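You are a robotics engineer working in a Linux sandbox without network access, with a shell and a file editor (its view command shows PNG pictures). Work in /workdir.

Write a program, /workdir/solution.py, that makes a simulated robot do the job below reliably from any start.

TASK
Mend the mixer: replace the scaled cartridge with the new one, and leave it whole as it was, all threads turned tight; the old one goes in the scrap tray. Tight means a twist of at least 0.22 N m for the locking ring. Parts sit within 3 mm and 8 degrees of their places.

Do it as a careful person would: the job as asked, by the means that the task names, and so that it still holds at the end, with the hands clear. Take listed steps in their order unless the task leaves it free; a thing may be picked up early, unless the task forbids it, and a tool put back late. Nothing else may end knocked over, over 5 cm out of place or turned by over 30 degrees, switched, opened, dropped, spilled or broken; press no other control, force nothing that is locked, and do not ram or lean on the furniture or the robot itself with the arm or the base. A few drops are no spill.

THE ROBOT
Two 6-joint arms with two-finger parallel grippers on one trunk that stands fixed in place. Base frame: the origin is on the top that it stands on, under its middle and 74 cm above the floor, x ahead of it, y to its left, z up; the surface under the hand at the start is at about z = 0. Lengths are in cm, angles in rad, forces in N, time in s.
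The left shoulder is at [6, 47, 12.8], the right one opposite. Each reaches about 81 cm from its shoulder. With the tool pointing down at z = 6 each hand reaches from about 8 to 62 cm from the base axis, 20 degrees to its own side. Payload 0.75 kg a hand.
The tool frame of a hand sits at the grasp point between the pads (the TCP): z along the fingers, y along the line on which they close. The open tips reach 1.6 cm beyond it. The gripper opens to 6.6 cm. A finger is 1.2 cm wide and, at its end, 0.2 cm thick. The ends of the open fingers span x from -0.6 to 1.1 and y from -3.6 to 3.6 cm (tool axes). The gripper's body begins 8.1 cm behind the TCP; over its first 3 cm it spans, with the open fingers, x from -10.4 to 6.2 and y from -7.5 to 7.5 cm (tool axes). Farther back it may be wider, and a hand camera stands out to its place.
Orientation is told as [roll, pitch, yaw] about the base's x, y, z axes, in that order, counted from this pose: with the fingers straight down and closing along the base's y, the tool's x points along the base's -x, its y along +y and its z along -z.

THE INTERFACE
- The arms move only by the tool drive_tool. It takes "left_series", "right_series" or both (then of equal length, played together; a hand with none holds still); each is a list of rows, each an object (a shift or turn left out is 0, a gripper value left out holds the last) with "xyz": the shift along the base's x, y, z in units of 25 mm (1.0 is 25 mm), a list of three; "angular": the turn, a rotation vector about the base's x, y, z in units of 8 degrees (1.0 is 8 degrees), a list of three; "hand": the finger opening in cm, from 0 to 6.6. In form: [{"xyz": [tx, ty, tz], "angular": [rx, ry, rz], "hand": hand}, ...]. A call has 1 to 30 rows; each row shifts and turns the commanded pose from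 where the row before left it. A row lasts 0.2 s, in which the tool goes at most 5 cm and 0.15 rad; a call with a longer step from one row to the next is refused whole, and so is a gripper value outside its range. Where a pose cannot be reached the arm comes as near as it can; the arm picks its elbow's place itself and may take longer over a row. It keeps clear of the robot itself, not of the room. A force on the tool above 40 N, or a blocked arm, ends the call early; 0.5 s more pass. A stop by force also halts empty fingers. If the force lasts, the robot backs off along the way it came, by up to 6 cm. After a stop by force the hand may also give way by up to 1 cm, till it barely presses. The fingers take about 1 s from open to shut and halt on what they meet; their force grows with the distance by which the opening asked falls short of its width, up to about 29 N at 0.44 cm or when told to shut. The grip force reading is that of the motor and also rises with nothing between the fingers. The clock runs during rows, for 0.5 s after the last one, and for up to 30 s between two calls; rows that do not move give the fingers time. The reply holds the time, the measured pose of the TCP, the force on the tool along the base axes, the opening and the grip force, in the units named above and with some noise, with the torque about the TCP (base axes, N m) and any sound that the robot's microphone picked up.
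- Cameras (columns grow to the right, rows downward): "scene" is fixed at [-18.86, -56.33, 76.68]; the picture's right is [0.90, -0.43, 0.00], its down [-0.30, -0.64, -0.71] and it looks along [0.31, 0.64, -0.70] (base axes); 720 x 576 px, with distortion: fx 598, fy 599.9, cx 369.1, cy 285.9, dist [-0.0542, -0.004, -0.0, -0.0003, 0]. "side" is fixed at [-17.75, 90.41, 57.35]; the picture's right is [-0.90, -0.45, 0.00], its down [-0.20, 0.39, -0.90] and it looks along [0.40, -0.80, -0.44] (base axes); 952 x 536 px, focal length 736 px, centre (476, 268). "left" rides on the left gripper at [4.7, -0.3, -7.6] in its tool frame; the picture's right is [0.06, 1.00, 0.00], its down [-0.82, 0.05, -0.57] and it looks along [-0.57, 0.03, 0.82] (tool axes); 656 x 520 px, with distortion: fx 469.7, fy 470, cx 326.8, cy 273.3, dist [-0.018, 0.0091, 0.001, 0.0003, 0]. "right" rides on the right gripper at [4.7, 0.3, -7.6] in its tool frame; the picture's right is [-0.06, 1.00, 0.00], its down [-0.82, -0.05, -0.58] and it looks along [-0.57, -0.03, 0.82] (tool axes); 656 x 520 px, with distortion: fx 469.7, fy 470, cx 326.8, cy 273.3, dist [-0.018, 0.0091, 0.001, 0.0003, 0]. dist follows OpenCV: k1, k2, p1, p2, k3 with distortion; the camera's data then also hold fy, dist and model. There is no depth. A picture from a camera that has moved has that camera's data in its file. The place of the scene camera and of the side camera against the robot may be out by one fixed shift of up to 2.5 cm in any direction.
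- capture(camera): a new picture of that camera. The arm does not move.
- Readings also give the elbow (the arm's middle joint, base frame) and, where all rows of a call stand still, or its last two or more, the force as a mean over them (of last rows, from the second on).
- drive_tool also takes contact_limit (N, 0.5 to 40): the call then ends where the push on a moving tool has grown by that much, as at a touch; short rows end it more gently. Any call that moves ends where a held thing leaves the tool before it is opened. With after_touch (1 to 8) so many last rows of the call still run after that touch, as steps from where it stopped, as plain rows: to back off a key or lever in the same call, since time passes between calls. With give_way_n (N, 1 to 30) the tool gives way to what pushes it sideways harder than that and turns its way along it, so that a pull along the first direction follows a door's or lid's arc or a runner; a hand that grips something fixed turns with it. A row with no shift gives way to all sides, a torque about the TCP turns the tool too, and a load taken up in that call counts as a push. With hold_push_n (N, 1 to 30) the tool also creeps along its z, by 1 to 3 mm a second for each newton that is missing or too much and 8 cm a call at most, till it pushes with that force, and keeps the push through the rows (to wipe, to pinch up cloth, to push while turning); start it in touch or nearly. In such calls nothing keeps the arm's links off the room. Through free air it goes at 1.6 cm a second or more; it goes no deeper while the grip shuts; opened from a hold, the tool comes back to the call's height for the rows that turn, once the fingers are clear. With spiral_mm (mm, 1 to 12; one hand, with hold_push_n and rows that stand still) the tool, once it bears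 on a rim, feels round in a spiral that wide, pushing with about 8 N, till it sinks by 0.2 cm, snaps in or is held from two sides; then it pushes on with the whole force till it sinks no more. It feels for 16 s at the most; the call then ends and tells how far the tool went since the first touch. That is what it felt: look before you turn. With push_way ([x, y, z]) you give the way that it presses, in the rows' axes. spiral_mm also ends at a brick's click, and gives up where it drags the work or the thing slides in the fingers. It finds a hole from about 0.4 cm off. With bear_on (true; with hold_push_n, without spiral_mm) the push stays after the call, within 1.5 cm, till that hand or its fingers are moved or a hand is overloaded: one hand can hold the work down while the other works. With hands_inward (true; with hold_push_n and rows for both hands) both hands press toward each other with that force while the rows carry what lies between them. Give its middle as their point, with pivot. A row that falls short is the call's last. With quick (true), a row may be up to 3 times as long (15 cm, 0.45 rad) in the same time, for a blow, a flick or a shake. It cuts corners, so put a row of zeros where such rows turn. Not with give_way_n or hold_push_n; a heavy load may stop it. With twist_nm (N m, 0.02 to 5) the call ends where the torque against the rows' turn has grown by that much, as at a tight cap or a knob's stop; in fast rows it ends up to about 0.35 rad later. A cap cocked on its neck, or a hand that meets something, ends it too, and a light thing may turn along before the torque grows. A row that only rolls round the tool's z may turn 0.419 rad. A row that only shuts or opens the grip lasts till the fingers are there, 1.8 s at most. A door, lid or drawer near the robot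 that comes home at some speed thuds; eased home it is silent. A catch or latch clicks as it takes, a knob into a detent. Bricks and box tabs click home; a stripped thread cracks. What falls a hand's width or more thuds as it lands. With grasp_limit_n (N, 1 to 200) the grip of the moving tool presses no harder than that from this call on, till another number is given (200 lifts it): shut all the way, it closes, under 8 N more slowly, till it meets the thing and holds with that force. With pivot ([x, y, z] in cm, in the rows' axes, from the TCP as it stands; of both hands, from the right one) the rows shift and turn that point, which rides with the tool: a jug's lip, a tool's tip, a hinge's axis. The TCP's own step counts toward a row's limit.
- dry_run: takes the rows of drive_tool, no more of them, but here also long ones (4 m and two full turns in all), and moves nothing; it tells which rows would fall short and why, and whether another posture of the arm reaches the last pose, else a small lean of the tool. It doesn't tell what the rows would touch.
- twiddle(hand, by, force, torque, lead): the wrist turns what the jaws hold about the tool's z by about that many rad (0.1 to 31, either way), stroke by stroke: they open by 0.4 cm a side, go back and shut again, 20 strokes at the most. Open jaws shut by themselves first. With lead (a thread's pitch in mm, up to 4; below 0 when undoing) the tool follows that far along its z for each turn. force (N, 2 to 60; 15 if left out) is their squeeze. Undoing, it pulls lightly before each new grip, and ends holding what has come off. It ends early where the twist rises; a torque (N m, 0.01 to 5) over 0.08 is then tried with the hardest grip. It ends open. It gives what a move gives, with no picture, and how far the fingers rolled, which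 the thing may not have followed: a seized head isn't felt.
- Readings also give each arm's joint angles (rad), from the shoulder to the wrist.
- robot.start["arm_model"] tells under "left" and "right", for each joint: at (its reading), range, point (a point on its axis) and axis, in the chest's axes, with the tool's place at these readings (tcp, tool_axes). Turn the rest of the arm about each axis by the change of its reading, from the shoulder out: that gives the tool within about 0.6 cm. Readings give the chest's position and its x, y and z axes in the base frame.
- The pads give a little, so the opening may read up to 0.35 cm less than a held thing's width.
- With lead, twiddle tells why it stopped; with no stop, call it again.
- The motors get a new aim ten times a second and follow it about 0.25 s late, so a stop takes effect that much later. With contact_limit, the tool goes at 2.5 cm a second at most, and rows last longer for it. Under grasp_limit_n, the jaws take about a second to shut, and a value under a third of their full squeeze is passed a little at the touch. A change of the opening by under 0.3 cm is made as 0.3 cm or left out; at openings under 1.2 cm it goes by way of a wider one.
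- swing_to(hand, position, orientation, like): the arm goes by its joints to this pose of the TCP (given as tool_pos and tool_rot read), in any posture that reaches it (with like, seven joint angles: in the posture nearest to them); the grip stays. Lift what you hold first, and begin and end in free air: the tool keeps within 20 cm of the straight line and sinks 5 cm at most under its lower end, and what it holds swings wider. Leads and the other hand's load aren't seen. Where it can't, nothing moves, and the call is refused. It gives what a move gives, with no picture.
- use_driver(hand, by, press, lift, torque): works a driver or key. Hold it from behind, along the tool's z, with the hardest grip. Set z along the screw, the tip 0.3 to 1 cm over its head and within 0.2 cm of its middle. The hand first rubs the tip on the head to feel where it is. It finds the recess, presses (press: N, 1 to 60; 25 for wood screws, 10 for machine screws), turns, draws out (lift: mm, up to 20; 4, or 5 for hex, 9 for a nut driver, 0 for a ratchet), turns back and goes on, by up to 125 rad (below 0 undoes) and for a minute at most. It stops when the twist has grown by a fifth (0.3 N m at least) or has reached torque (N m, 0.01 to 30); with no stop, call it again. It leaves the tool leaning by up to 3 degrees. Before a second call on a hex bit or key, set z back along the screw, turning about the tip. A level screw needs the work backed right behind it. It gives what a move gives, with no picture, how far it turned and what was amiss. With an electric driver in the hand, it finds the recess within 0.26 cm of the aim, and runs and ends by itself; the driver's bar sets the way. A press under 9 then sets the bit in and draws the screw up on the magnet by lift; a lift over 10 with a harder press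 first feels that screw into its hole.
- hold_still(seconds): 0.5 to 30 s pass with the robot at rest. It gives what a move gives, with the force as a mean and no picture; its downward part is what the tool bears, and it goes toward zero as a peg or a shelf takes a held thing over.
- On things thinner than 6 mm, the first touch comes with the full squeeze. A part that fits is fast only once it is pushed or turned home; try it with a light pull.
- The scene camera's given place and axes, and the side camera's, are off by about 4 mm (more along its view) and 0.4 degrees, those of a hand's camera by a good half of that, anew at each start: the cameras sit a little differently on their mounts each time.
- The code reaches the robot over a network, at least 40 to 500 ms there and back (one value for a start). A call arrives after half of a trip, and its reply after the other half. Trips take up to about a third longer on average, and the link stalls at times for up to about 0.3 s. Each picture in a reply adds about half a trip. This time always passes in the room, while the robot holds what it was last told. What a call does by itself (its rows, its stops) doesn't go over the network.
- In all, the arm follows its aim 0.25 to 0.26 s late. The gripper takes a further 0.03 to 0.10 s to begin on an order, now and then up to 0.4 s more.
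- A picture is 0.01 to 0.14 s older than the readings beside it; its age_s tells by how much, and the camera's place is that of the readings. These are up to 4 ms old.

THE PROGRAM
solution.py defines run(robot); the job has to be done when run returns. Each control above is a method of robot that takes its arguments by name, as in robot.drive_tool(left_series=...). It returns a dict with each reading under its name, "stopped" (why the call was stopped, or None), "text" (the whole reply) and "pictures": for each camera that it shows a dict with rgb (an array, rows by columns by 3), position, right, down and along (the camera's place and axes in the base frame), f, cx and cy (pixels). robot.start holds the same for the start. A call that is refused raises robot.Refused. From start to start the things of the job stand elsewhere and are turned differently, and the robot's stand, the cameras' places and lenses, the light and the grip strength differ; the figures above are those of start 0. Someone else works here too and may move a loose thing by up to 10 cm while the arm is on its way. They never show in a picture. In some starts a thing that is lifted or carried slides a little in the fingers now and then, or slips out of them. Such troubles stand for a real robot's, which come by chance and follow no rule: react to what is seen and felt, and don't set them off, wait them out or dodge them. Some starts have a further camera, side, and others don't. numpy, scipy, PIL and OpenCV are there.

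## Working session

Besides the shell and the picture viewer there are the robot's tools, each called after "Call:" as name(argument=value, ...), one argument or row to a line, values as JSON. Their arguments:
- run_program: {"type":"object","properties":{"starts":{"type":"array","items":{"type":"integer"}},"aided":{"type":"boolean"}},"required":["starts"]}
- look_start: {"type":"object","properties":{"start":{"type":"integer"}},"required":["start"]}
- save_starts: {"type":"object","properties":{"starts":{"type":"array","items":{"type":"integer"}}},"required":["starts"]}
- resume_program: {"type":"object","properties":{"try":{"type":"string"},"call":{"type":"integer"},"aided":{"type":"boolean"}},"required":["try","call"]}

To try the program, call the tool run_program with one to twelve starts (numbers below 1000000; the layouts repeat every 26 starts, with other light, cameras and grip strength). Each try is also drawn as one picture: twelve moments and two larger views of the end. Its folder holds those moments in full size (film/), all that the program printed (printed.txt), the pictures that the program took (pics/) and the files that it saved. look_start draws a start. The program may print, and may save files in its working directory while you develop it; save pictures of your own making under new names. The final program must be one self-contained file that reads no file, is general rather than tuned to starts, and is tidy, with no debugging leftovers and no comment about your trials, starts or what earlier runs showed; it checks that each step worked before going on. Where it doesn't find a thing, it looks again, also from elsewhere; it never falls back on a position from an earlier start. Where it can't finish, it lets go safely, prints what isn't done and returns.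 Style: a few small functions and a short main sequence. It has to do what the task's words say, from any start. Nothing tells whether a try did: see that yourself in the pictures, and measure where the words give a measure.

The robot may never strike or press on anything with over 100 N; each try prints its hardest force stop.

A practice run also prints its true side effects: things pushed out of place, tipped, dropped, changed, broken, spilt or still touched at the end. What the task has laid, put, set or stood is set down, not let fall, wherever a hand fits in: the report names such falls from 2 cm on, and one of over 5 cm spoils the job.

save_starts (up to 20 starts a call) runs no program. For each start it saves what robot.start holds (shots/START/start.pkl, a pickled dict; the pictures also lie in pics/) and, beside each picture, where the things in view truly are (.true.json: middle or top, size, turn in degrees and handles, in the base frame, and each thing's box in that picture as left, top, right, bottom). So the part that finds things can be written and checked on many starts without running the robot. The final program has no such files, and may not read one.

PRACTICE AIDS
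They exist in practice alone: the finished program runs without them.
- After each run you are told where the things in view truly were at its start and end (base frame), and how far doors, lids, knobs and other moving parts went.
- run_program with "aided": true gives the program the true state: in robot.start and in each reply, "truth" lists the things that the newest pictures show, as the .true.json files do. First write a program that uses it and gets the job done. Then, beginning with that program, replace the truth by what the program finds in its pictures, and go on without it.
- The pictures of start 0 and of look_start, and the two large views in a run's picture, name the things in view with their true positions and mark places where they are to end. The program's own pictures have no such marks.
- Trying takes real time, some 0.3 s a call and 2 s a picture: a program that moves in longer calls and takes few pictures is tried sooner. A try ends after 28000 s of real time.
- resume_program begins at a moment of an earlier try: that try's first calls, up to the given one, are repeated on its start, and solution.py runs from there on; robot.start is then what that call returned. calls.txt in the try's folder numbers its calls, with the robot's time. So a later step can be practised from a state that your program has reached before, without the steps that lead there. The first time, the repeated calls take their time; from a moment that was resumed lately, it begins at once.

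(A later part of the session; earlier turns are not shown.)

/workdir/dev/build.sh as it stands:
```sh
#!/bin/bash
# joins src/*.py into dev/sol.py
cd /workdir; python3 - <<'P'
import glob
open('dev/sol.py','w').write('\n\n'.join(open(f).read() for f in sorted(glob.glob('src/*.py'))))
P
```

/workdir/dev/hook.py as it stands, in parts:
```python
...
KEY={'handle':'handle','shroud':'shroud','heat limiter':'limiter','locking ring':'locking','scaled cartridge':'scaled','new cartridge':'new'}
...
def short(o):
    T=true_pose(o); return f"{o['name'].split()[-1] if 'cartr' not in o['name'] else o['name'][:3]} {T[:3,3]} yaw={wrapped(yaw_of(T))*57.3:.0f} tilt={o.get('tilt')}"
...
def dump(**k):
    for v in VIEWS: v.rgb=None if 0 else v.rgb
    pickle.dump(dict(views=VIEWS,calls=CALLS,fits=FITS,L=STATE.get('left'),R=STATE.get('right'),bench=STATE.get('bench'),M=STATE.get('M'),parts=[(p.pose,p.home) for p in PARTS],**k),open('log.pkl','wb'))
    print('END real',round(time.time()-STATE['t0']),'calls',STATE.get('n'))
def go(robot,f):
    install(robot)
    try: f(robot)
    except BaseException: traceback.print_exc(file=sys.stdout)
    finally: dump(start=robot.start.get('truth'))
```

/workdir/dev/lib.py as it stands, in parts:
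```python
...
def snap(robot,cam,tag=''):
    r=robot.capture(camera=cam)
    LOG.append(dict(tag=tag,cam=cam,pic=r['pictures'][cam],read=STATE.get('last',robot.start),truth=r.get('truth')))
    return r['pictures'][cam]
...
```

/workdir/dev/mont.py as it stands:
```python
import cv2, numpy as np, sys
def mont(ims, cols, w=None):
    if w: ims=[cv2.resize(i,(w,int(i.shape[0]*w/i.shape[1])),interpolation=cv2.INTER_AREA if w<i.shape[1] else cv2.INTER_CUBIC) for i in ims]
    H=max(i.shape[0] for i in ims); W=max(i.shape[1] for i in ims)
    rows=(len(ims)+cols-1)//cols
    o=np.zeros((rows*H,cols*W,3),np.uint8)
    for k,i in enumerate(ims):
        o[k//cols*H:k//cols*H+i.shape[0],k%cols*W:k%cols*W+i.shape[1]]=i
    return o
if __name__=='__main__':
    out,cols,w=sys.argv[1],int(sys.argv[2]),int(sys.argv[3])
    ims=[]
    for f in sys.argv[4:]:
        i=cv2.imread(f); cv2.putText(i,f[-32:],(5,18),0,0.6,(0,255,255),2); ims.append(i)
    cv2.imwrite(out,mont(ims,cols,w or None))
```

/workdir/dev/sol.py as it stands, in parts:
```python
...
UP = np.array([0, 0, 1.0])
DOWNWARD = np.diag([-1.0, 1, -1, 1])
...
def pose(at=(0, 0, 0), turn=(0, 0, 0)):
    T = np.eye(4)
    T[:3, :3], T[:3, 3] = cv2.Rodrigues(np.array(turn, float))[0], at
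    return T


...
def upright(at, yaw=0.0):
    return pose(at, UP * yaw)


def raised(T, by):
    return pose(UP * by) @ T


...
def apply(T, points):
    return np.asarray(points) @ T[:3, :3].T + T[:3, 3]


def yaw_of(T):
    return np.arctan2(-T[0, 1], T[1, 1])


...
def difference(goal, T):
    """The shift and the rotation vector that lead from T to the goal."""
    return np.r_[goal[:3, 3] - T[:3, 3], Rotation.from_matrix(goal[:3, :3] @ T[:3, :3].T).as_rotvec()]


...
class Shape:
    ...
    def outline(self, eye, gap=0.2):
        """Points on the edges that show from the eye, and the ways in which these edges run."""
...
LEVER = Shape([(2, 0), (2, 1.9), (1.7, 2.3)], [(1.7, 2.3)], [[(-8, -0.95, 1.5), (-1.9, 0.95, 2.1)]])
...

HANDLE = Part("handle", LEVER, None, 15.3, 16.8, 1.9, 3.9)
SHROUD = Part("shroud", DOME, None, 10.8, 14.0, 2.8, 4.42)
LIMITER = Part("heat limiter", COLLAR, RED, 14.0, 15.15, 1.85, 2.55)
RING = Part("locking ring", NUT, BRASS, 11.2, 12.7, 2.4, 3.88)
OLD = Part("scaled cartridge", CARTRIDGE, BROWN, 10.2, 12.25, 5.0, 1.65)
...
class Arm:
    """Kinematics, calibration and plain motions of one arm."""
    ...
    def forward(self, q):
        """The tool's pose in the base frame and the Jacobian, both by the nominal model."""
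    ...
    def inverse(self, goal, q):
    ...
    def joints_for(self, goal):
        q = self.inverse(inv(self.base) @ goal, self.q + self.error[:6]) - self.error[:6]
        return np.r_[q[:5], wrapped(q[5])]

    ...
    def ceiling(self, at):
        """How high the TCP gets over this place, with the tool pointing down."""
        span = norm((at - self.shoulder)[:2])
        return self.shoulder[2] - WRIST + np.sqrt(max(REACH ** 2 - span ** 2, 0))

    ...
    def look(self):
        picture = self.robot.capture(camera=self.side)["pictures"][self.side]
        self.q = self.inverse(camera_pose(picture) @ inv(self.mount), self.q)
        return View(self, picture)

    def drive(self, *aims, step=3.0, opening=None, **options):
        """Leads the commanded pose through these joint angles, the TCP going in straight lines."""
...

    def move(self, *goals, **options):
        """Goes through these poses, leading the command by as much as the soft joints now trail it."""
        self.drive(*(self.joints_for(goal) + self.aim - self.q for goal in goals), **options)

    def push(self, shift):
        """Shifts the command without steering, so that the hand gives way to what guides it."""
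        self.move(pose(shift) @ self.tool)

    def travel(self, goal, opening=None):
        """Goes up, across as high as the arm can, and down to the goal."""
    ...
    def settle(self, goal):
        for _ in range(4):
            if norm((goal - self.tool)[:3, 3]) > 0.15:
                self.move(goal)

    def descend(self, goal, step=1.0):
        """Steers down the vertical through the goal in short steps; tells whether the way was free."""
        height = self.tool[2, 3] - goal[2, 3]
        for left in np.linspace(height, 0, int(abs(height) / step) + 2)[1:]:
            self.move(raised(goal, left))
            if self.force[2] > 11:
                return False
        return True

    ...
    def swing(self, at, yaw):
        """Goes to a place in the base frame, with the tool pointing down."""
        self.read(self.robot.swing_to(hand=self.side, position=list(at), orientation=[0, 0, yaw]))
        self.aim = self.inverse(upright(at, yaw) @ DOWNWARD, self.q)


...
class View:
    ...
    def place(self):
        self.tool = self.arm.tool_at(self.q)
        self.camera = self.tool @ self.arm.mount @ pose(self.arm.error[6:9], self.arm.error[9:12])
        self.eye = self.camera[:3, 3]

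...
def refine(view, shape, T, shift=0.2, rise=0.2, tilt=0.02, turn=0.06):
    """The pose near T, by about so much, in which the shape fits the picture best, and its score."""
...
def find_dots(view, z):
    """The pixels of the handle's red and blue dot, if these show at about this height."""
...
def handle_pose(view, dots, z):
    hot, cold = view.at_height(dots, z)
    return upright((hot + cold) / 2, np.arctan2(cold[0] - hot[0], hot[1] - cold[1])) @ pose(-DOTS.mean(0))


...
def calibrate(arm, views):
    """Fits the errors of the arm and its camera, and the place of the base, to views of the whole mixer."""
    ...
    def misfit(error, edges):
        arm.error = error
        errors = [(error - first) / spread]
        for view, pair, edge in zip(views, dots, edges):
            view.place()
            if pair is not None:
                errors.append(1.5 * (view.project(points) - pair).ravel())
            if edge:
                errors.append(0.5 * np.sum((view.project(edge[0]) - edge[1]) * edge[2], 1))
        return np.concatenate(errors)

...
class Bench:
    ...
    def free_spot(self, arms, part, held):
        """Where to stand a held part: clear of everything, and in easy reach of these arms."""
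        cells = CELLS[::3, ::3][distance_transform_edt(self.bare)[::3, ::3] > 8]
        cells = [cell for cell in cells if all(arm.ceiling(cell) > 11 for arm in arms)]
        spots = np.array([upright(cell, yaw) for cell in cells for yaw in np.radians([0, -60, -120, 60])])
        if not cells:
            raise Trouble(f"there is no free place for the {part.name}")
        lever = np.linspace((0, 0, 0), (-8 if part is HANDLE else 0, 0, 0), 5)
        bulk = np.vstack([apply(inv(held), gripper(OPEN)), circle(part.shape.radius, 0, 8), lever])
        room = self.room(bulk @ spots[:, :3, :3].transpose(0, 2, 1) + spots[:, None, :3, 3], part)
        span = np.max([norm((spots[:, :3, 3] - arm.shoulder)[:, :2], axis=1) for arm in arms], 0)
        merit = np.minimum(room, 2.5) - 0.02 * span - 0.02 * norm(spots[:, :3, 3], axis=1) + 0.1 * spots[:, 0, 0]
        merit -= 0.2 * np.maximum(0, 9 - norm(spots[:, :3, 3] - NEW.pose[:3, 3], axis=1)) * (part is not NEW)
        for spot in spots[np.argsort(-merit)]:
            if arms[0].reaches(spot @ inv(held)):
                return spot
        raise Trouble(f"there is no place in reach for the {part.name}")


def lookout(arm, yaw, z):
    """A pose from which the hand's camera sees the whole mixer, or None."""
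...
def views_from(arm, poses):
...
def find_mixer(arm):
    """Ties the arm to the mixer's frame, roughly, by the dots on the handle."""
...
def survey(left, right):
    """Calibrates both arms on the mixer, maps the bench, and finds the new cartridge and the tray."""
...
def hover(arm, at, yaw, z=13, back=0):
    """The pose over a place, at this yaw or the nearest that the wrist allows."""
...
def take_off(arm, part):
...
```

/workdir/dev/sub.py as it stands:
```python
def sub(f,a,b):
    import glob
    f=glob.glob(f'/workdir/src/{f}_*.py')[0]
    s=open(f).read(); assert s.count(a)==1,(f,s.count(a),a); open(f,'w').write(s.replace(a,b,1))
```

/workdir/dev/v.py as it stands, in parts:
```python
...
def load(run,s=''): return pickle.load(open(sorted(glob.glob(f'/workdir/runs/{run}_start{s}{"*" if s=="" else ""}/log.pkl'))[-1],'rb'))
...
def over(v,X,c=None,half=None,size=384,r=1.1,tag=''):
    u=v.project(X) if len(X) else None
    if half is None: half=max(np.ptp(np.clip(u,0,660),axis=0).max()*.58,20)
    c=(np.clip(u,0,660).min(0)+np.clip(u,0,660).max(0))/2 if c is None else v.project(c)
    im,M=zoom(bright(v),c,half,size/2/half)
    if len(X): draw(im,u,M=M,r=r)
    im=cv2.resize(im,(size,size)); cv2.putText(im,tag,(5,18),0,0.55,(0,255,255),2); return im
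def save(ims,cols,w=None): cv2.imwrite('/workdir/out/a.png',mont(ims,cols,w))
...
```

Call:
run_program(
  starts=[0,3],
  aided=true,
)

```text
start 0: the program ran to its end; ended at 86 s after 93 calls; force stops 0; side effects: none; picture: runs/018_start0/film.png
truly, at the start (base frame, cm): new cartridge middle [23.8, -2.8, 3.3], turned -170.0 degrees; mixer shroud middle [16.0, 7.0, 13.0], turned -90.0 degrees; mixer handle middle [13.0, 7.0, 16.5], turned -90.0 degrees; scrap top [11.6, -23.1, 0.4], turned 97.0 degrees; mixer leaflet middle [46.0, 37.6, 13.3], turned -86.0 degrees; scrap tray middle [11.6, -23.1, 1.4], turned 97.0 degrees; marker pen middle [49.0, -26.0, 0.9], turned -15.0 degrees
truly, at the end (base frame, cm): new cartridge middle [23.8, -2.8, 3.3], turned -170.0 degrees; mixer shroud middle [16.0, 7.0, 13.0], turned -90.0 degrees; mixer handle middle [13.0, 7.0, 16.5], turned -90.0 degrees; scrap top [11.6, -23.1, 0.4], turned 97.0 degrees; scrap tray middle [11.6, -23.1, 1.4], turned 97.0 degrees; mixer leaflet middle [46.0, 37.6, 13.3], turned -86.0 degrees; marker pen middle [49.0, -26.0, 0.9], turned -15.0 degrees; notebook middle [47.0, -41.0, 0.7], turned -82.0 degrees

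start 3: the program ran to its end; ended at 87 s after 93 calls; force stops 0; side effects: none; picture: runs/018_start3/film.png
truly, at the start (base frame, cm): new cartridge middle [21.6, 2.6, 3.3], turned -23.0 degrees; mixer shroud middle [16.0, 12.0, 13.0], turned -90.0 degrees; mixer handle middle [13.0, 12.0, 16.5], turned -90.0 degrees; scrap top [20.0, -23.0, 0.4], turned -94.0 degrees; mixer leaflet middle [33.6, 51.7, 13.3], turned -73.0 degrees; notebook middle [47.0, -36.0, 0.7], turned -82.0 degrees; scrap tray middle [20.0, -23.0, 1.4], turned -94.0 degrees
truly, at the end (base frame, cm): new cartridge middle [21.6, 2.6, 3.3], turned -23.0 degrees; mixer shroud middle [16.0, 12.0, 13.0], turned -90.0 degrees; mixer handle middle [13.0, 12.0, 16.5], turned -90.0 degrees; scrap top [20.0, -23.0, 0.4], turned -94.0 degrees; scrap tray middle [20.0, -23.0, 1.4], turned -94.0 degrees; notebook middle [47.0, -36.0, 0.7], turned -82.0 degrees; marker pen middle [49.0, -21.0, 0.9], turned -15.0 degrees
```

```bash
cd /workdir && python3 - <<'P'
import pickle,numpy as np
np.set_printoptions(precision=3,suppress=True,linewidth=200)
def res(A):
    A=np.array(A); t=np.arange(len(A)); return (A-np.vander(t,3)@np.linalg.lstsq(np.vander(t,3),A,rcond=None)[0]).std(0)
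for s in (0,3):
    O=pickle.load(open(f'runs/018_start{s}/o.pkl','rb'))
    for tag in ('hold','zero','look','down','down3'):
        R=[o for o in O if o[0]==tag][5*tag.startswith('down'):]
        print(s,tag,'q',np.degrees(res([o[1] for o in R])),*([] if tag=='look' else ['raw',np.degrees(res([o[2] for o in R])),'pos',res([o[3] for o in R]),'rot',np.degrees(res([o[4] for o in R])),'F',res([o[5] for o in R])]))
P
```

```text
0 hold q [0.007 0.022 0.041 0.018 0.046 0.049] raw [0.    0.023 0.027 0.013 0.022 0.054] pos [0.005 0.007 0.006] rot [0.033 0.022 0.047] F [0.775 1.005 0.742]
0 zero q [0.004 0.005 0.005 0.    0.005 0.004] raw [0.024 0.023 0.    0.    0.    0.024] pos [0.002 0.003 0.003] rot [0. 0. 0.] F [0.509 0.451 0.632]
0 look q [0. 0. 0. 0. 0. 0.]
0 down q [0.016 0.034 0.083 0.019 0.06  0.023] raw [0.    0.028 0.102 0.    0.059 0.027] pos [0.012 0.02  0.042] rot [0.068 0.023 0.023] F [0.402 0.635 0.545]
0 down3 q [0.015 0.036 0.123 0.018 0.063 0.031] raw [0.    0.036 0.127 0.    0.075 0.   ] pos [0.01  0.027 0.069] rot [0.101 0.032 0.025] F [0.588 1.188 0.728]
3 hold q [0.013 0.02  0.03  0.024 0.036 0.011] raw [0.    0.028 0.034 0.023 0.    0.023] pos [0.007 0.003 0.006] rot [0.027 0.022 0.   ] F [0.357 0.481 0.526]
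3 zero q [0.004 0.024 0.032 0.007 0.035 0.02 ] raw [0.    0.027 0.022 0.    0.    0.   ] pos [0.003 0.003 0.002] rot [0.028 0.    0.023] F [0.476 0.542 0.327]
3 look q [0.001 0.005 0.007 0.001 0.002 0.001]
3 down q [0.019 0.028 0.086 0.026 0.054 0.03 ] raw [0.    0.035 0.111 0.    0.055 0.   ] pos [0.012 0.021 0.05 ] rot [0.078 0.032 0.027] F [0.443 0.699 0.575]
3 down3 q [0.019 0.053 0.139 0.029 0.074 0.041] raw [0.02  0.044 0.13  0.    0.061 0.028] pos [0.013 0.026 0.07 ] rot [0.106 0.036 0.03 ] F [0.545 0.875 0.384]
```

```bash
cd /workdir/dev && sed -n 4,6p ../runs/017_start0/calls.txt | cut -c1-400; python3 - <<'P'
from v import *
for s in (0,2):
    C=[c for c in load('017',s)['calls'] if c['side']=='left'][1:]
    A=np.degrees([c['aim'] for c in C]); Q=np.degrees([c['q'] for c in C])
    print(np.round((Q-A)[28:58].T*100).astype(int)); print(np.round(np.diff([c['t'] for c in C[27:58]]),1))
P
```

```text
4 4.6 s drive_tool
5 5.5 s drive_tool
6 6.3 s drive_tool
[[ 23  26  29  35  31  36  41  34  29  33  33  43  30  38  36  32  25  26  23  27  32  33  36  39  32  30  39  43  45  37]
 [131 133 136 155 159 171 150 153 163 159 170 165 173 168 164 179 156 164 145 149 148 159 164 150 163 157 162 159 166 169]
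 [ 73  86  97  70  85  82  81  88  93 101  72  75  65  72  79  69  91  55  46  60  84  85  62  73  79  85  77  82  65  79]
 [ -8  -2   4  10   6  -5  -1   6   5  -7   7 -15   3 -13 -11  -3  -5   4   3   8  14   4   4   9   8  13   9  11  14  15]
 [ 11   0  -1  27  19  21 -26 -23   9   3  30  21  40  29  14  18   0  31  -6   0  21   0  35  -2  26  10  24  16  38  15]
 [ 45  13  10  10  16  13  24  22  21  28  35  46  41  50  53  43  52   7  -4   5   9   8   9  16  13   4  16  13  19  15]]
[0.9 0.9 0.8 0.8 1.  0.8 0.8 0.8 0.8 0.8 0.8 0.8 0.9 0.8 0.8 0.8 0.8 1.  0.8 0.8 0.8 0.8 0.8 0.9 0.8 0.8 0.8 0.8 0.8 0.8]
[[ 28  31  31  22  14   5  13  18  24  22  25  28  29  22  19  17  15   9   5  16  18  19   1   8  12   4   6  15  15  18]
 [106 117 116 130 133 145 136 133 139 141 142 158 137 149 131 131 141 158 163 131 140 146 161 117 124 138 144 149 154 161]
 [ 90  82  84  89  93  77  80  92 101 119 119 107 126 110 119  74  76  50  56  72  81  61  62  84  89  85  70  70  85  84]
 [  4   8  14   6  18  22  14  -2   1   6   2   8   6  11   6   9   8   6  18   9   6  12  22  25  32  27  26   0  20  21]
 [-18  10  28   8  -8  21 -26   3  -6   0 -14   2 -25   4 -19  11  22  36  23 -22  -6  27  19 -40 -34  22  29  11   9  -3]
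 [ 23  32  37  31  42  38  16  23  34  37  55  52  17  15  16  19  21  19  33   6  12  29  17  28  37  33  38  17  24  32]]
[0.8 0.8 0.7 0.8 0.8 0.7 0.8 0.8 0.7 0.8 0.8 0.7 0.8 0.8 0.7 0.8 0.7 0.8 0.8 0.8 0.7 0.8 0.7 0.8 0.8 0.7 0.8 0.9 0.7 0.8]
```

```bash
cd /workdir
cat > solution.py <<'E'
import sys; sys.path.insert(0,'/workdir/dev')
import hook, sol, pickle
from sol import *
def push(arm,shift):
    step=arm.forward(arm.joints_for(pose(shift)@arm.tool))[0]-arm.forward(arm.q)[0]
    arm.drive(arm.inverse(pose(step[:3,3])@arm.forward(arm.aim)[0],arm.aim))
def steer(arm,goal,gain,tol):
    d=difference(goal,arm.tool)
    if norm(d[3:])>tol: arm.move(goal)
    else: push(arm,d[:3]*[gain,gain,1])
def run(robot):
    left, right = Arm(robot, "left"), Arm(robot, "right")
    right.swing((20, -30, 34), 0)
    left.swing((16, 7, 27), 0)
    rng=np.random.default_rng(0); out=[]
    for k in range(8):
        off=rng.normal(0,.3,3); far=upright((16+rng.normal(0,6),7+rng.normal(0,4),26),rng.normal(0,.5))@DOWNWARD
        for mode in ((1,0),(1,.02),(.7,.02),(.7,1)):
            left.move(far); left.move(upright((16,7,26))@DOWNWARD);left.move(upright((16,7,25))@DOWNWARD)
            E=[]
            for z in np.arange(24.3,20.5,-.6):
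                g=upright(off*[1,1,0]+(16,7,z))@DOWNWARD
                steer(left,g,*mode); E.append(difference(g,left.tool))
            out.append((mode,np.array(E)))
    pickle.dump(out,open('o.pkl','wb'))
E
```

```text
(no output)
```

Call:
run_program(
  starts=[0,3],
  aided=true,
)

```text
start 0: the program ran to its end; ended at 306 s after 322 calls; force stops 0; side effects: none; picture: runs/019_start0/film.png
truly, at the start (base frame, cm): new cartridge middle [23.8, -2.8, 3.3], turned -170.0 degrees; mixer shroud middle [16.0, 7.0, 13.0], turned -90.0 degrees; mixer handle middle [13.0, 7.0, 16.5], turned -90.0 degrees; scrap top [11.6, -23.1, 0.4], turned 97.0 degrees; mixer leaflet middle [46.0, 37.6, 13.3], turned -86.0 degrees; scrap tray middle [11.6, -23.1, 1.4], turned 97.0 degrees; marker pen middle [49.0, -26.0, 0.9], turned -15.0 degrees
truly, at the end (base frame, cm): new cartridge middle [23.8, -2.8, 3.3], turned -170.0 degrees; mixer shroud middle [16.0, 7.0, 13.0], turned -90.0 degrees; mixer handle middle [13.0, 7.0, 16.5], turned -90.0 degrees; scrap top [11.6, -23.1, 0.4], turned 97.0 degrees; scrap tray middle [11.6, -23.1, 1.4], turned 97.0 degrees; mixer leaflet middle [46.0, 37.6, 13.3], turned -86.0 degrees; marker pen middle [49.0, -26.0, 0.9], turned -15.0 degrees; notebook middle [47.0, -41.0, 0.7], turned -82.0 degrees

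start 3: the program ran to its end; ended at 307 s after 322 calls; force stops 0; side effects: none; picture: runs/019_start3/film.png
truly, at the start (base frame, cm): new cartridge middle [21.6, 2.6, 3.3], turned -23.0 degrees; mixer shroud middle [16.0, 12.0, 13.0], turned -90.0 degrees; mixer handle middle [13.0, 12.0, 16.5], turned -90.0 degrees; scrap top [20.0, -23.0, 0.4], turned -94.0 degrees; mixer leaflet middle [33.6, 51.7, 13.3], turned -73.0 degrees; notebook middle [47.0, -36.0, 0.7], turned -82.0 degrees; scrap tray middle [20.0, -23.0, 1.4], turned -94.0 degrees
truly, at the end (base frame, cm): new cartridge middle [21.6, 2.6, 3.3], turned -23.0 degrees; mixer shroud middle [16.0, 12.0, 13.0], turned -90.0 degrees; mixer handle middle [13.0, 12.0, 16.5], turned -90.0 degrees; scrap top [20.0, -23.0, 0.4], turned -94.0 degrees; scrap tray middle [20.0, -23.0, 1.4], turned -94.0 degrees; notebook middle [47.0, -36.0, 0.7], turned -82.0 degrees; marker pen middle [49.0, -21.0, 0.9], turned -15.0 degrees
```

```bash
cd /workdir && python3 - <<'P'
import pickle,numpy as np
np.set_printoptions(precision=2,suppress=True,linewidth=200)
for s in (0,3):
    O=pickle.load(open(f'runs/019_start{s}/o.pkl','rb'))
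    for m in ((1,0),(1,.02),(.7,.02),(.7,1)):
        E=np.array([e for k,e in O if k==m]); r=lambda A:np.sqrt((A**2).mean(0))
        print(s,m,'x',10*r(E[:,:,0]),'y',10*r(E[:,:,1]),'z',10*r(E[:,-1,2]).round(3),'rot',np.degrees(r(E[:,-1,3:])))
P
```

```text
0 (1, 0) x [1.8  0.58 0.95 0.94 0.39 0.68 1.02] y [0.85 0.49 0.3  0.66 0.49 0.61 0.46] z 1.61 rot [0.16 0.21 0.25]
0 (1, 0.02) x [2.24 0.55 0.56 0.8  0.81 0.77 0.77] y [1.13 0.55 0.27 0.32 0.35 0.31 0.36] z 0.8999999999999999 rot [0.28 0.11 0.46]
0 (0.7, 0.02) x [2.21 1.24 0.69 0.55 0.53 0.49 0.46] y [1.44 0.94 0.46 0.29 0.5  0.45 0.57] z 1.1400000000000001 rot [0.37 0.12 0.44]
0 (0.7, 1) x [2.6  1.31 0.59 0.35 0.35 0.39 0.33] y [1.53 0.95 0.56 0.23 0.49 0.62 0.6 ] z 1.1300000000000001 rot [0.39 0.15 0.38]
3 (1, 0) x [1.73 0.85 1.1  1.   0.87 1.07 1.16] y [1.01 0.52 0.53 0.55 0.63 0.43 0.56] z 1.9100000000000001 rot [0.14 0.12 0.14]
3 (1, 0.02) x [1.59 0.98 1.07 0.87 0.75 0.65 0.35] y [0.97 0.46 0.4  0.45 0.44 0.36 0.59] z 1.06 rot [0.21 0.1  0.42]
3 (0.7, 0.02) x [2.21 0.83 0.71 0.46 0.45 0.54 0.54] y [1.61 0.75 0.64 0.44 0.45 0.43 0.44] z 1.0 rot [0.22 0.11 0.48]
3 (0.7, 1) x [2.06 1.04 0.53 0.43 0.44 0.51 0.48] y [1.58 0.92 0.39 0.64 0.51 0.25 0.79] z 1.1300000000000001 rot [0.25 0.18 0.49]
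```

```bash
cd /workdir
cd dev; grep -h "heard" ../runs/01[3-6]*/out.txt | sed -E "s/^#[0-9]+ . [0-9]+ ([a-z_>]+) .* w=([0-9]\.[0-9]).*'heard': '([a-z, ]+)'.*/\1 \2 \3/" | sort | uniq -c; grep -h "heard" ../runs/00[5-9]*/out.txt ../runs/01[01]*/out.txt | cut -c1-200 | head -12; grep -h -B3 -A1 "force" ../runs/015_start0/out.txt | cut -c1-300 | head
```

```text
      1 exp>take_off>close_on>grip 3.8 pop
      1 exp>take_off>close_on>grip 4.4 pop
      2 exp>take_off>lift_off>move 3.8 pop
      1 exp>take_off>lift_off>move 3.9 pop
      3 exp>take_off>lift_off>move 4.4 pop
     13 exp>trial>lift_off>move 3.8 pop
      5 exp>trial>lift_off>move 3.9 pop
     11 exp>trial>lift_off>move 4.4 pop
     11 exp>trial>spiral 3.8 snap
      7 exp>trial>spiral 3.9 snap
     11 exp>trial>spiral 4.4 snap
      1 move 6.5 pop
      1 move 6.6 snap
      1 refit>put_on>push>move 3.8 snap
      1 refit>put_on>push>move 4.4 snap
      2 set_down>travel 0.0 thud
      1 take_off>close_on>grip 3.9 pop
      1 take_off>close_on>grip 4.4 pop
      2 take_off>lift_off>move 3.8 pop
      2 take_off>lift_off>move 3.9 pop
      4 take_off>lift_off>move 4.4 pop
      1 take_off>lift_off>push>move 3.8 pop
      1 take_off>lift_off>push>move 3.9 pop
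      2 take_off>lift_off>push>move 4.4 pop
[l grip] t=35.5 p=[15.43 11.77 17.16] tilt=[0.05 0.17] yaw=0.4 F=[-0.4  5.   0.2] T=[-0.03  0.03 -0.08] w=3.9 g=29.2 {'heard': 'pop'}
[l grip] t=73.4 p=[15.32 11.87 13.78] tilt=[-0.06  0.06] yaw=0.5 F=[-0.3 -0.2 -0.7] T=[0.1  0.05 0.04] w=4.42 g=29.6 {'heard': 'pop'}
[l in] t=518.4 p=[15.32 11.66 17.22] tilt=[ 0.23 -0.21] yaw=1.0 F=[-2.7  9.4 18.5] T=[ 0.22  0.21 -0.13] w=3.9 g=30.0 {'heard': 'snap'}
#64 l 99 set_down>touch_down>push>move p=[-4.62 19.55  1.96] tilt=[-0.1  0.4] yaw=0 F=[ 1.8 -1.2  3.3] Tz=-0.08 w=3.89 foot=[-4.52 19.46  0.25]  T: handle [-5.2  19.5   0.35] yaw=0 tilt=0
#65 l 100 set_down>touch_down>push>move p=[-4.61 19.59  1.81] tilt=[-0.2  0.4] yaw=0 F=[ 1.5 -1.   2.7] Tz=-0.08 w=3.89 foot=[-4.51 19.5   0.11]  T: handle [-5.2  19.5   0.15] yaw=0 tilt=0
#66 l 101 set_down>touch_down>push>move p=[-4.61 19.59  1.78] tilt=[-0.2  0.4] yaw=0 F=[ 0.2  2.2 10.9] Tz=0.02 w=3.89 foot=[-4.51 19.5   0.08]  
#67 l 102 set_down>let_go>grip p=[-4.62 20.37  1.86] tilt=[-0.4  1.8] yaw=0 F=[-0.1  1.1  0.1] Tz=-0.02 w=5.32 {'stopped': 'stopped in row 1 (left hand): the force on the tool passed its limit at 48 N (the readings are from after the stop); the commanded pose is now the measured one'} T: handle [-5.
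#68 l 103 set_down>let_go>move p=[-4.73 20.67  5.33] tilt=[-0.7  2.6] yaw=-0 F=[-1.3  0.  -4.8] Tz=0.07 w=5.32  T: handle [-5.31 20.06  0.05] yaw=5 tilt=0
```

```bash
cd /workdir/dev && python3 - <<'P'
from v import *
D=load('015',13); ims=[]
for f in D['fits']:
    v=D['views'][f['view']]
    if f['kind']=='refine' and ('reach_for' in v.tag and f['view']%2==0 or 'put_on' in v.tag or v.tag=='refit' or 'refit' in v.tag):
        pts,_=f['shape'].outline(apply(inv(f['T']),v.eye)); X=apply(f['T'],pts)
        ims.append(over(v,X[::2],half=190,size=330,r=.9,tag=f"{f['view']} {v.tag[-18:]} {f['score']:.1f}"))
save(ims[:16],4)
P
```

```text
(no output)
```

View /workdir/out/a.png

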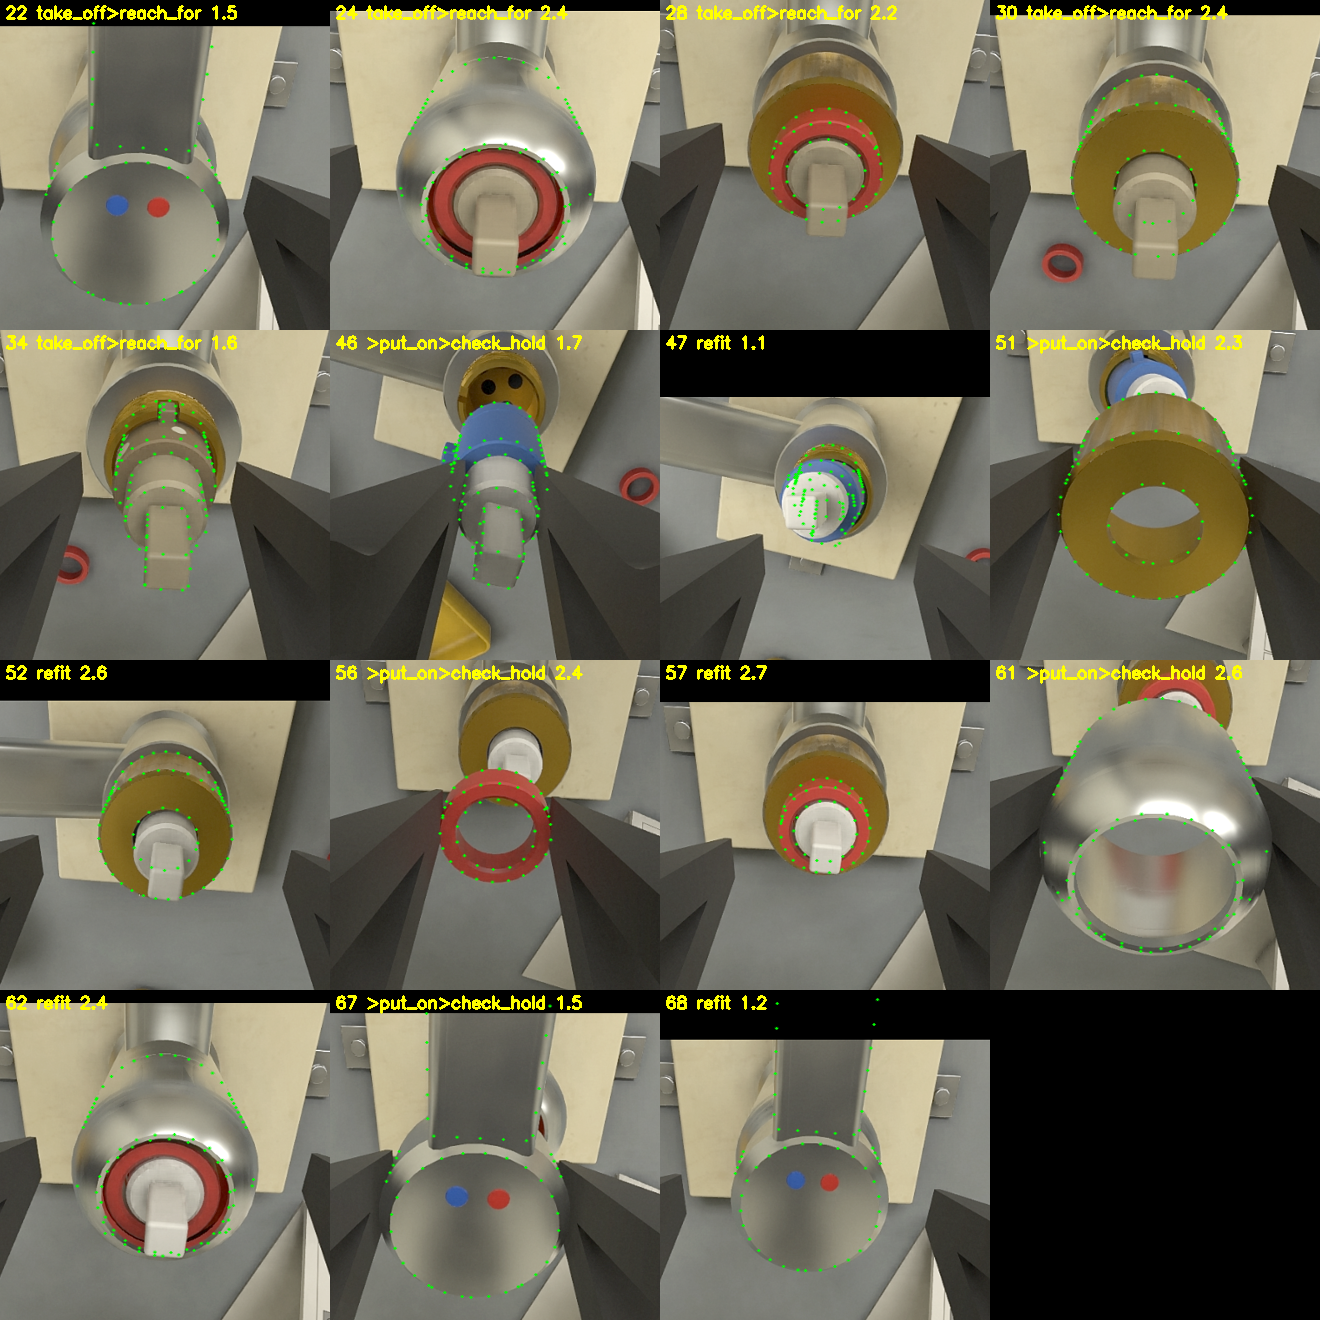

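```bash
cd /workdir
cat > solution.py <<'E'
import sys; sys.path.insert(0,'/workdir/dev')
import hook, sol
from sol import *
def exp(robot):
    left, right = Arm(robot, "left"), Arm(robot, "right")
    right.swing((20, -30, 34), 0)
    left.swing((20, 30, 34), 0)
    views = [find_mixer(left)]
    rounds = ((-225, 28), (-180, 22), (-135, 28), (-90, 21), (-45, 27), (0, 22), (45, 25), (90, 22))
    views += views_from(left, [lookout(left, np.radians(yaw), z) for yaw, z in rounds])
    calibrate(left, views)
    views_from(left, [upright((0, 0, 21), np.radians(yaw)) @ DOWNWARD for yaw in (70, -20, -110, -200)])
    views_from(left, [upright((0, 0, z), np.radians(yaw)) @ DOWNWARD for yaw,z in ((-160,20),(-90,23),(-60,20),(0,23),(0,20),(45,20))])
def run(robot): hook.go(robot, exp)
E
```

```text
(no output)
```

Call:
run_program(
  starts=[1,6,7,8,9,13],
  aided=true,
)

```text
start 1: the program ran to its end; ended at 61 s after 38 calls; force stops 0; side effects: none; picture: runs/020_start1/film.png
truly, at the start (base frame, cm): new cartridge middle [9.3, -5.0, 3.3], turned 5.0 degrees; mixer shroud middle [16.0, 12.0, 13.0], turned -90.0 degrees; mixer handle middle [13.0, 12.0, 16.5], turned -90.0 degrees; scrap top [19.0, -13.9, 0.4], turned -108.0 degrees; mixer leaflet middle [40.0, 49.9, 13.3], turned -79.0 degrees; notebook middle [47.0, -36.0, 0.7], turned -82.0 degrees
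truly, at the end (base frame, cm): new cartridge middle [9.3, -5.0, 3.3], turned 5.0 degrees; mixer shroud middle [16.0, 12.0, 13.0], turned -90.0 degrees; mixer handle middle [13.0, 12.0, 16.5], turned -90.0 degrees; scrap top [19.0, -13.9, 0.4], turned -108.0 degrees; scrap tray middle [19.0, -13.9, 1.4], turned -108.0 degrees; notebook middle [47.0, -36.0, 0.7], turned -82.0 degrees; marker pen middle [49.0, -21.0, 0.9], turned -15.0 degrees

start 6: the program ran to its end; ended at 56 s after 38 calls; force stops 0; side effects: none; picture: runs/020_start6/film.png
truly, at the start (base frame, cm): new cartridge middle [3.0, -19.9, 3.3], turned 148.0 degrees; mixer shroud middle [16.0, 12.0, 13.0], turned -90.0 degrees; mixer handle middle [13.0, 12.0, 16.5], turned -90.0 degrees; scrap top [20.2, -6.6, 0.4], turned -85.0 degrees; mixer leaflet middle [41.3, 49.0, 13.3], turned -83.0 degrees; notebook middle [47.0, -36.0, 0.7], turned -82.0 degrees; scrap tray middle [20.2, -6.6, 1.4], turned -85.0 degrees
truly, at the end (base frame, cm): new cartridge middle [3.0, -19.9, 3.3], turned 148.0 degrees; mixer shroud middle [16.0, 12.0, 13.0], turned -90.0 degrees; mixer handle middle [13.0, 12.0, 16.5], turned -90.0 degrees; scrap top [20.2, -6.6, 0.4], turned -85.0 degrees; scrap tray middle [20.2, -6.6, 1.4], turned -85.0 degrees; notebook middle [47.0, -36.0, 0.7], turned -82.0 degrees; marker pen middle [49.0, -21.0, 0.9], turned -15.0 degrees

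start 7: the program ran to its end; ended at 55 s after 34 calls; force stops 0; side effects: none; picture: runs/020_start7/film.png
truly, at the start (base frame, cm): new cartridge middle [5.8, -13.6, 3.3], turned 79.0 degrees; mixer shroud middle [16.0, 2.0, 13.0], turned -90.0 degrees; mixer handle middle [13.0, 2.0, 16.5], turned -90.0 degrees; scrap top [20.0, -33.0, 0.4], turned -94.0 degrees; mixer leaflet middle [32.1, 36.9, 13.3], turned -88.0 degrees; notebook middle [47.0, -46.0, 0.7], turned -82.0 degrees; scrap tray middle [20.0, -33.0, 1.4], turned -94.0 degrees; marker pen middle [49.0, -31.0, 0.9], turned -15.0 degrees
truly, at the end (base frame, cm): new cartridge middle [5.8, -13.6, 3.3], turned 79.0 degrees; mixer shroud middle [16.0, 2.0, 13.0], turned -90.0 degrees; mixer handle middle [13.0, 2.0, 16.5], turned -90.0 degrees; scrap top [20.0, -33.0, 0.4], turned -94.0 degrees; scrap tray middle [20.0, -33.0, 1.4], turned -94.0 degrees; mixer leaflet middle [32.1, 36.9, 13.3], turned -88.0 degrees; marker pen middle [49.0, -31.0, 0.9], turned -15.0 degrees

start 8: the program ran to its end; ended at 57 s after 38 calls; force stops 0; side effects: none; picture: runs/020_start8/film.png
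truly, at the start (base frame, cm): new cartridge middle [13.8, -8.0, 3.3], turned -165.0 degrees; mixer shroud middle [16.0, 12.0, 13.0], turned -90.0 degrees; mixer handle middle [13.0, 12.0, 16.5], turned -90.0 degrees; scrap top [20.0, -23.0, 0.4], turned -94.0 degrees; mixer leaflet middle [43.4, 40.3, 13.3], turned -79.0 degrees; notebook middle [47.0, -36.0, 0.7], turned -82.0 degrees; scrap tray middle [20.0, -23.0, 1.4], turned -94.0 degrees
truly, at the end (base frame, cm): new cartridge middle [13.8, -8.0, 3.3], turned -165.0 degrees; mixer shroud middle [16.0, 12.0, 13.0], turned -90.0 degrees; mixer handle middle [13.0, 12.0, 16.5], turned -90.0 degrees; scrap top [20.0, -23.0, 0.4], turned -94.0 degrees; scrap tray middle [20.0, -23.0, 1.4], turned -94.0 degrees; mixer leaflet middle [43.4, 40.3, 13.3], turned -79.0 degrees; notebook middle [47.0, -36.0, 0.7], turned -82.0 degrees; marker pen middle [49.0, -21.0, 0.9], turned -15.0 degrees

start 9: the program ran to its end; ended at 53 s after 38 calls; force stops 0; side effects: none; picture: runs/020_start9/film.png
truly, at the start (base frame, cm): new cartridge middle [17.2, -18.0, 3.3], turned 53.0 degrees; mixer shroud middle [16.0, 12.0, 13.0], turned -90.0 degrees; mixer handle middle [13.0, 12.0, 16.5], turned -90.0 degrees; scrap top [21.0, -3.9, 0.4], turned 179.0 degrees; mixer leaflet middle [46.7, 42.1, 13.3], turned -92.0 degrees; notebook middle [47.0, -36.0, 0.7], turned -82.0 degrees
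truly, at the end (base frame, cm): new cartridge middle [17.2, -18.0, 3.3], turned 53.0 degrees; mixer shroud middle [16.0, 12.0, 13.0], turned -90.0 degrees; mixer handle middle [13.0, 12.0, 16.5], turned -90.0 degrees; scrap top [21.0, -3.9, 0.4], turned 179.0 degrees; scrap tray middle [21.0, -3.9, 1.4], turned 179.0 degrees; notebook middle [47.0, -36.0, 0.7], turned -82.0 degrees; mixer leaflet middle [46.7, 42.1, 13.3], turned -92.0 degrees

start 13: the program ran to its end; ended at 51 s after 38 calls; force stops 0; side effects: none; picture: runs/020_start13/film.png
truly, at the start (base frame, cm): new cartridge middle [1.8, 14.9, 3.3], turned -48.0 degrees; mixer shroud middle [16.0, 12.0, 13.0], turned -90.0 degrees; mixer handle middle [13.0, 12.0, 16.5], turned -90.0 degrees; scrap top [15.3, -13.2, 0.4], turned -127.0 degrees; mixer leaflet middle [39.9, 37.9, 13.3], turned -110.0 degrees; notebook middle [47.0, -36.0, 0.7], turned -82.0 degrees
truly, at the end (base frame, cm): new cartridge middle [1.8, 14.9, 3.3], turned -48.0 degrees; mixer shroud middle [16.0, 12.0, 13.0], turned -90.0 degrees; mixer handle middle [13.0, 12.0, 16.5], turned -90.0 degrees; scrap top [15.3, -13.2, 0.4], turned -127.0 degrees; scrap tray middle [15.3, -13.2, 1.4], turned -127.0 degrees; mixer leaflet middle [39.9, 37.9, 13.3], turned -110.0 degrees; notebook middle [47.0, -36.0, 0.7], turned -82.0 degrees
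```

```bash
cd /workdir/dev && cat > cal3.py <<'E'
from v import *
import re,inspect
src=inspect.getsource(sol.calibrate)
for s in (1,6,7,8,9,13):
    D=load('020',s); V=D['views']; L=D['L']; e0=L.error.copy(); test=V[-6:]; cal=V[:-6]
    def report(tag):
        E=[]
        for v in test:
            v.place(); T,sc=refine(v,LEVER,pose(UP*15.3),.15,.15,.005); d=find_dots(v,17.6)
            E.append(np.r_[(T@pose(UP*2.3))[:3,3]-UP*17.6,np.degrees(yaw_of(T)),handle_pose(v,d,17.6)[:2,3]])
        E=np.array(E); print(s,tag,'mean',E.mean(0),'sd',E.std(0),'max',abs(E[:,:2]).max().round(2))
    report('old')
    for w in (1.5,5):
        L.error=e0.copy(); L.error[:12]=0
        g=dict(vars(sol)); exec(src.replace('1.5 * (view',f'({w} if view.eye[2]<30 and norm(view.eye[:2])<6 else 1.5) * (view'),g); r=g['calibrate'](L,cal); report(f'w{w} {r[1]:.2f}')
E
python3 cal3.py
```

```text
1 old mean [ 0.03 -0.   -0.04 -0.09 -0.01  0.  ] sd [0.03 0.02 0.07 1.3  0.03 0.03] max 0.07
1 w1.5 0.12 mean [ 0.04  0.   -0.05 -0.08  0.01  0.01] sd [0.03 0.03 0.07 1.31 0.02 0.01] max 0.08
1 w5 0.13 mean [ 0.04  0.01 -0.06 -0.33  0.01  0.01] sd [0.03 0.02 0.07 1.08 0.02 0.01] max 0.08
6 old mean [ 0.    0.01 -0.03  0.78 -0.03  0.01] sd [0.02 0.02 0.06 1.2  0.02 0.02] max 0.04
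6 w1.5 0.13 mean [ 0.01  0.01 -0.05  0.79 -0.02  0.01] sd [0.02 0.02 0.07 1.19 0.01 0.01] max 0.04
6 w5 0.14 mean [ 0.01  0.01 -0.05  0.78 -0.02  0.01] sd [0.02 0.02 0.07 1.21 0.01 0.01] max 0.04
7 old mean [ 0.02 -0.01 -0.05  0.37 -0.02 -0.  ] sd [0.02 0.03 0.02 1.31 0.02 0.01] max 0.07
7 w1.5 0.12 mean [ 0.04 -0.01 -0.05  0.35 -0.   -0.01] sd [0.03 0.03 0.02 1.29 0.02 0.01] max 0.09
7 w5 0.12 mean [ 0.05 -0.02 -0.06  0.38  0.   -0.01] sd [0.03 0.03 0.02 1.29 0.02 0.01] max 0.1
8 old mean [ 0.01 -0.01  0.02  0.74 -0.01 -0.01] sd [0.05 0.05 0.07 1.22 0.04 0.05] max 0.11
8 w1.5 0.16 mean [ 0.01 -0.02 -0.    0.74 -0.01 -0.01] sd [0.02 0.02 0.07 1.24 0.02 0.01] max 0.05
8 w5 0.14 mean [ 0.01 -0.02 -0.    0.75 -0.01 -0.01] sd [0.01 0.02 0.07 1.25 0.02 0.01] max 0.06
9 old mean [-0.02 -0.01  0.   -0.23 -0.05 -0.  ] sd [0.06 0.08 0.07 1.05 0.05 0.08] max 0.13
9 w1.5 0.18 mean [ 0.02 -0.02 -0.02 -0.15 -0.02 -0.01] sd [0.03 0.02 0.07 0.87 0.01 0.01] max 0.07
9 w5 0.18 mean [ 0.02 -0.02 -0.04 -0.41 -0.01 -0.01] sd [0.03 0.02 0.06 1.11 0.01 0.01] max 0.07
13 old mean [-0.09 -0.03  0.02  0.01 -0.12 -0.03] sd [0.08 0.12 0.05 1.3  0.08 0.11] max 0.18
13 w1.5 0.19 mean [ 0.01  0.01 -0.02 -0.05 -0.02  0.01] sd [0.02 0.02 0.06 1.39 0.01 0.01] max 0.03
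13 w5 0.21 mean [ 0.01  0.01 -0.03  0.01 -0.02  0.01] sd [0.02 0.02 0.06 1.34 0.01 0.01] max 0.04
```

```bash
cd /workdir
cd dev && python3 - <<'P'
from sub import sub
sub('c','''    def move(self, *goals, **options):
        """Goes through these poses, leading the command by as much as the soft joints now trail it."""
        self.drive(*(self.joints_for(goal) + self.aim - self.q for goal in goals), **options)

    def push(self, shift):
        """Shifts the command without steering, so that the hand gives way to what guides it."""
        self.move(pose(shift) @ self.tool)
''','''    def move(self, goal):
        """Goes to a pose, leading the command by as much as the soft joints now trail it."""
        self.drive(self.joints_for(goal) + self.aim - self.q)

    def push(self, shift):
        """Only shifts the command: that goes smoothly, and lets the hand give way to what guides it."""
        step = self.forward(self.joints_for(pose(shift) @ self.tool))[0] - self.forward(self.q)[0]
        self.drive(self.inverse(pose(step[:3, 3]) @ self.forward(self.aim)[0], self.aim))

    def steer(self, goal):
        """Corrects what is left to a goal near by."""
        error = difference(goal, self.tool)
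        if norm(error[3:]) > 0.02:
            self.move(goal)
        else:
            self.push(error[:3] * [0.7, 0.7, 1])
''')
sub('c','''            if norm((goal - self.tool)[:3, 3]) > 0.15:
                self.move(goal)''','''            if norm((goal - self.tool)[:3, 3]) > 0.15:
                self.steer(goal)''')
sub('c','''            self.move(raised(goal, left))''','''            self.steer(raised(goal, left))''')
sub('e','''    calibrate(left, views)
    views += views_from(left, [upright((-3, 8, 30), np.radians(yaw)) @ DOWNWARD for yaw in (80, 20, -40, -150, -200)])
''','''    close = views_from(left, [upright(21 * UP, np.radians(yaw)) @ DOWNWARD for yaw in (70, -20, -110, -200)])
    calibrate(left, views + close)
    views += views_from(left, [upright((-3, 8, 30), np.radians(yaw)) @ DOWNWARD for yaw in (-200, -150, -40, 20, 80)])
''')
sub('e','''        merit = np.minimum(room, 2.5) - 0.02 * span - 0.02 * norm(spots[:, :3, 3], axis=1) + 0.1 * spots[:, 0, 0]''',
'''        merit = np.minimum(room, 2.5) - 0.02 * abs(span - 38) - 0.03 * norm(spots[:, :3, 3], axis=1) + 0.1 * spots[:, 0, 0]''')
sub('e','''all(arm.ceiling(cell) > 11 for arm in arms)]''','''all(arm.ceiling(cell) > 11 and norm((cell - arm.shoulder)[:2]) > 24 for arm in arms)]''')
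sub('b','15.3, 16.8, 1.9, 3.9','15.3, 16.8, 2.2, 3.9')
P
./build.sh; cd ..; cat > solution.py <<'E'
import sys; sys.path.insert(0,'/workdir/dev')
import hook, sol
from sol import *
def exp(robot):
    left, right = Arm(robot, "left"), Arm(robot, "right")
    bench = survey(left, right)
    rng=np.random.default_rng(int(abs(robot.start['left_tool_pos'][0])*1000))
    for part in (HANDLE, SHROUD, LIMITER, RING, OLD):
        take_off(left, part)
        goal=raised(bench.free_spot([left], part, left.held)@inv(left.held),5)
        drive=robot.drive_tool
        class P:
            Refused=robot.Refused
            def drive_tool(_,left_series,**k):
                i=rng.integers(2,len(left_series)); left_series[i]['hand']=6.6; print('DROP row',i,'of',len(left_series))
                return drive(left_series=left_series,**k)
        left.robot=P(); left.load=None
        try: left.travel(goal)
        except Trouble as e: print(e)
        left.robot=robot
        part.pose=upright(goal[:3,3]*[1,1,0])
        left.move(raised(left.tool,12))
        for yaw in (-3.1,-1.6,0,1.3):
            T=hover(left,goal[:3,3]*.7,yaw,25)
            if T is not None: left.travel(T); v=left.look()
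        o=[o for o in hook.STATE['truth'] if hook.KEY[part.name] in o['name']]
        print('LANDED',part.name,o and hook.short(o[0]))
def run(robot): hook.go(robot, exp)
E
```

```text
(no output)
```

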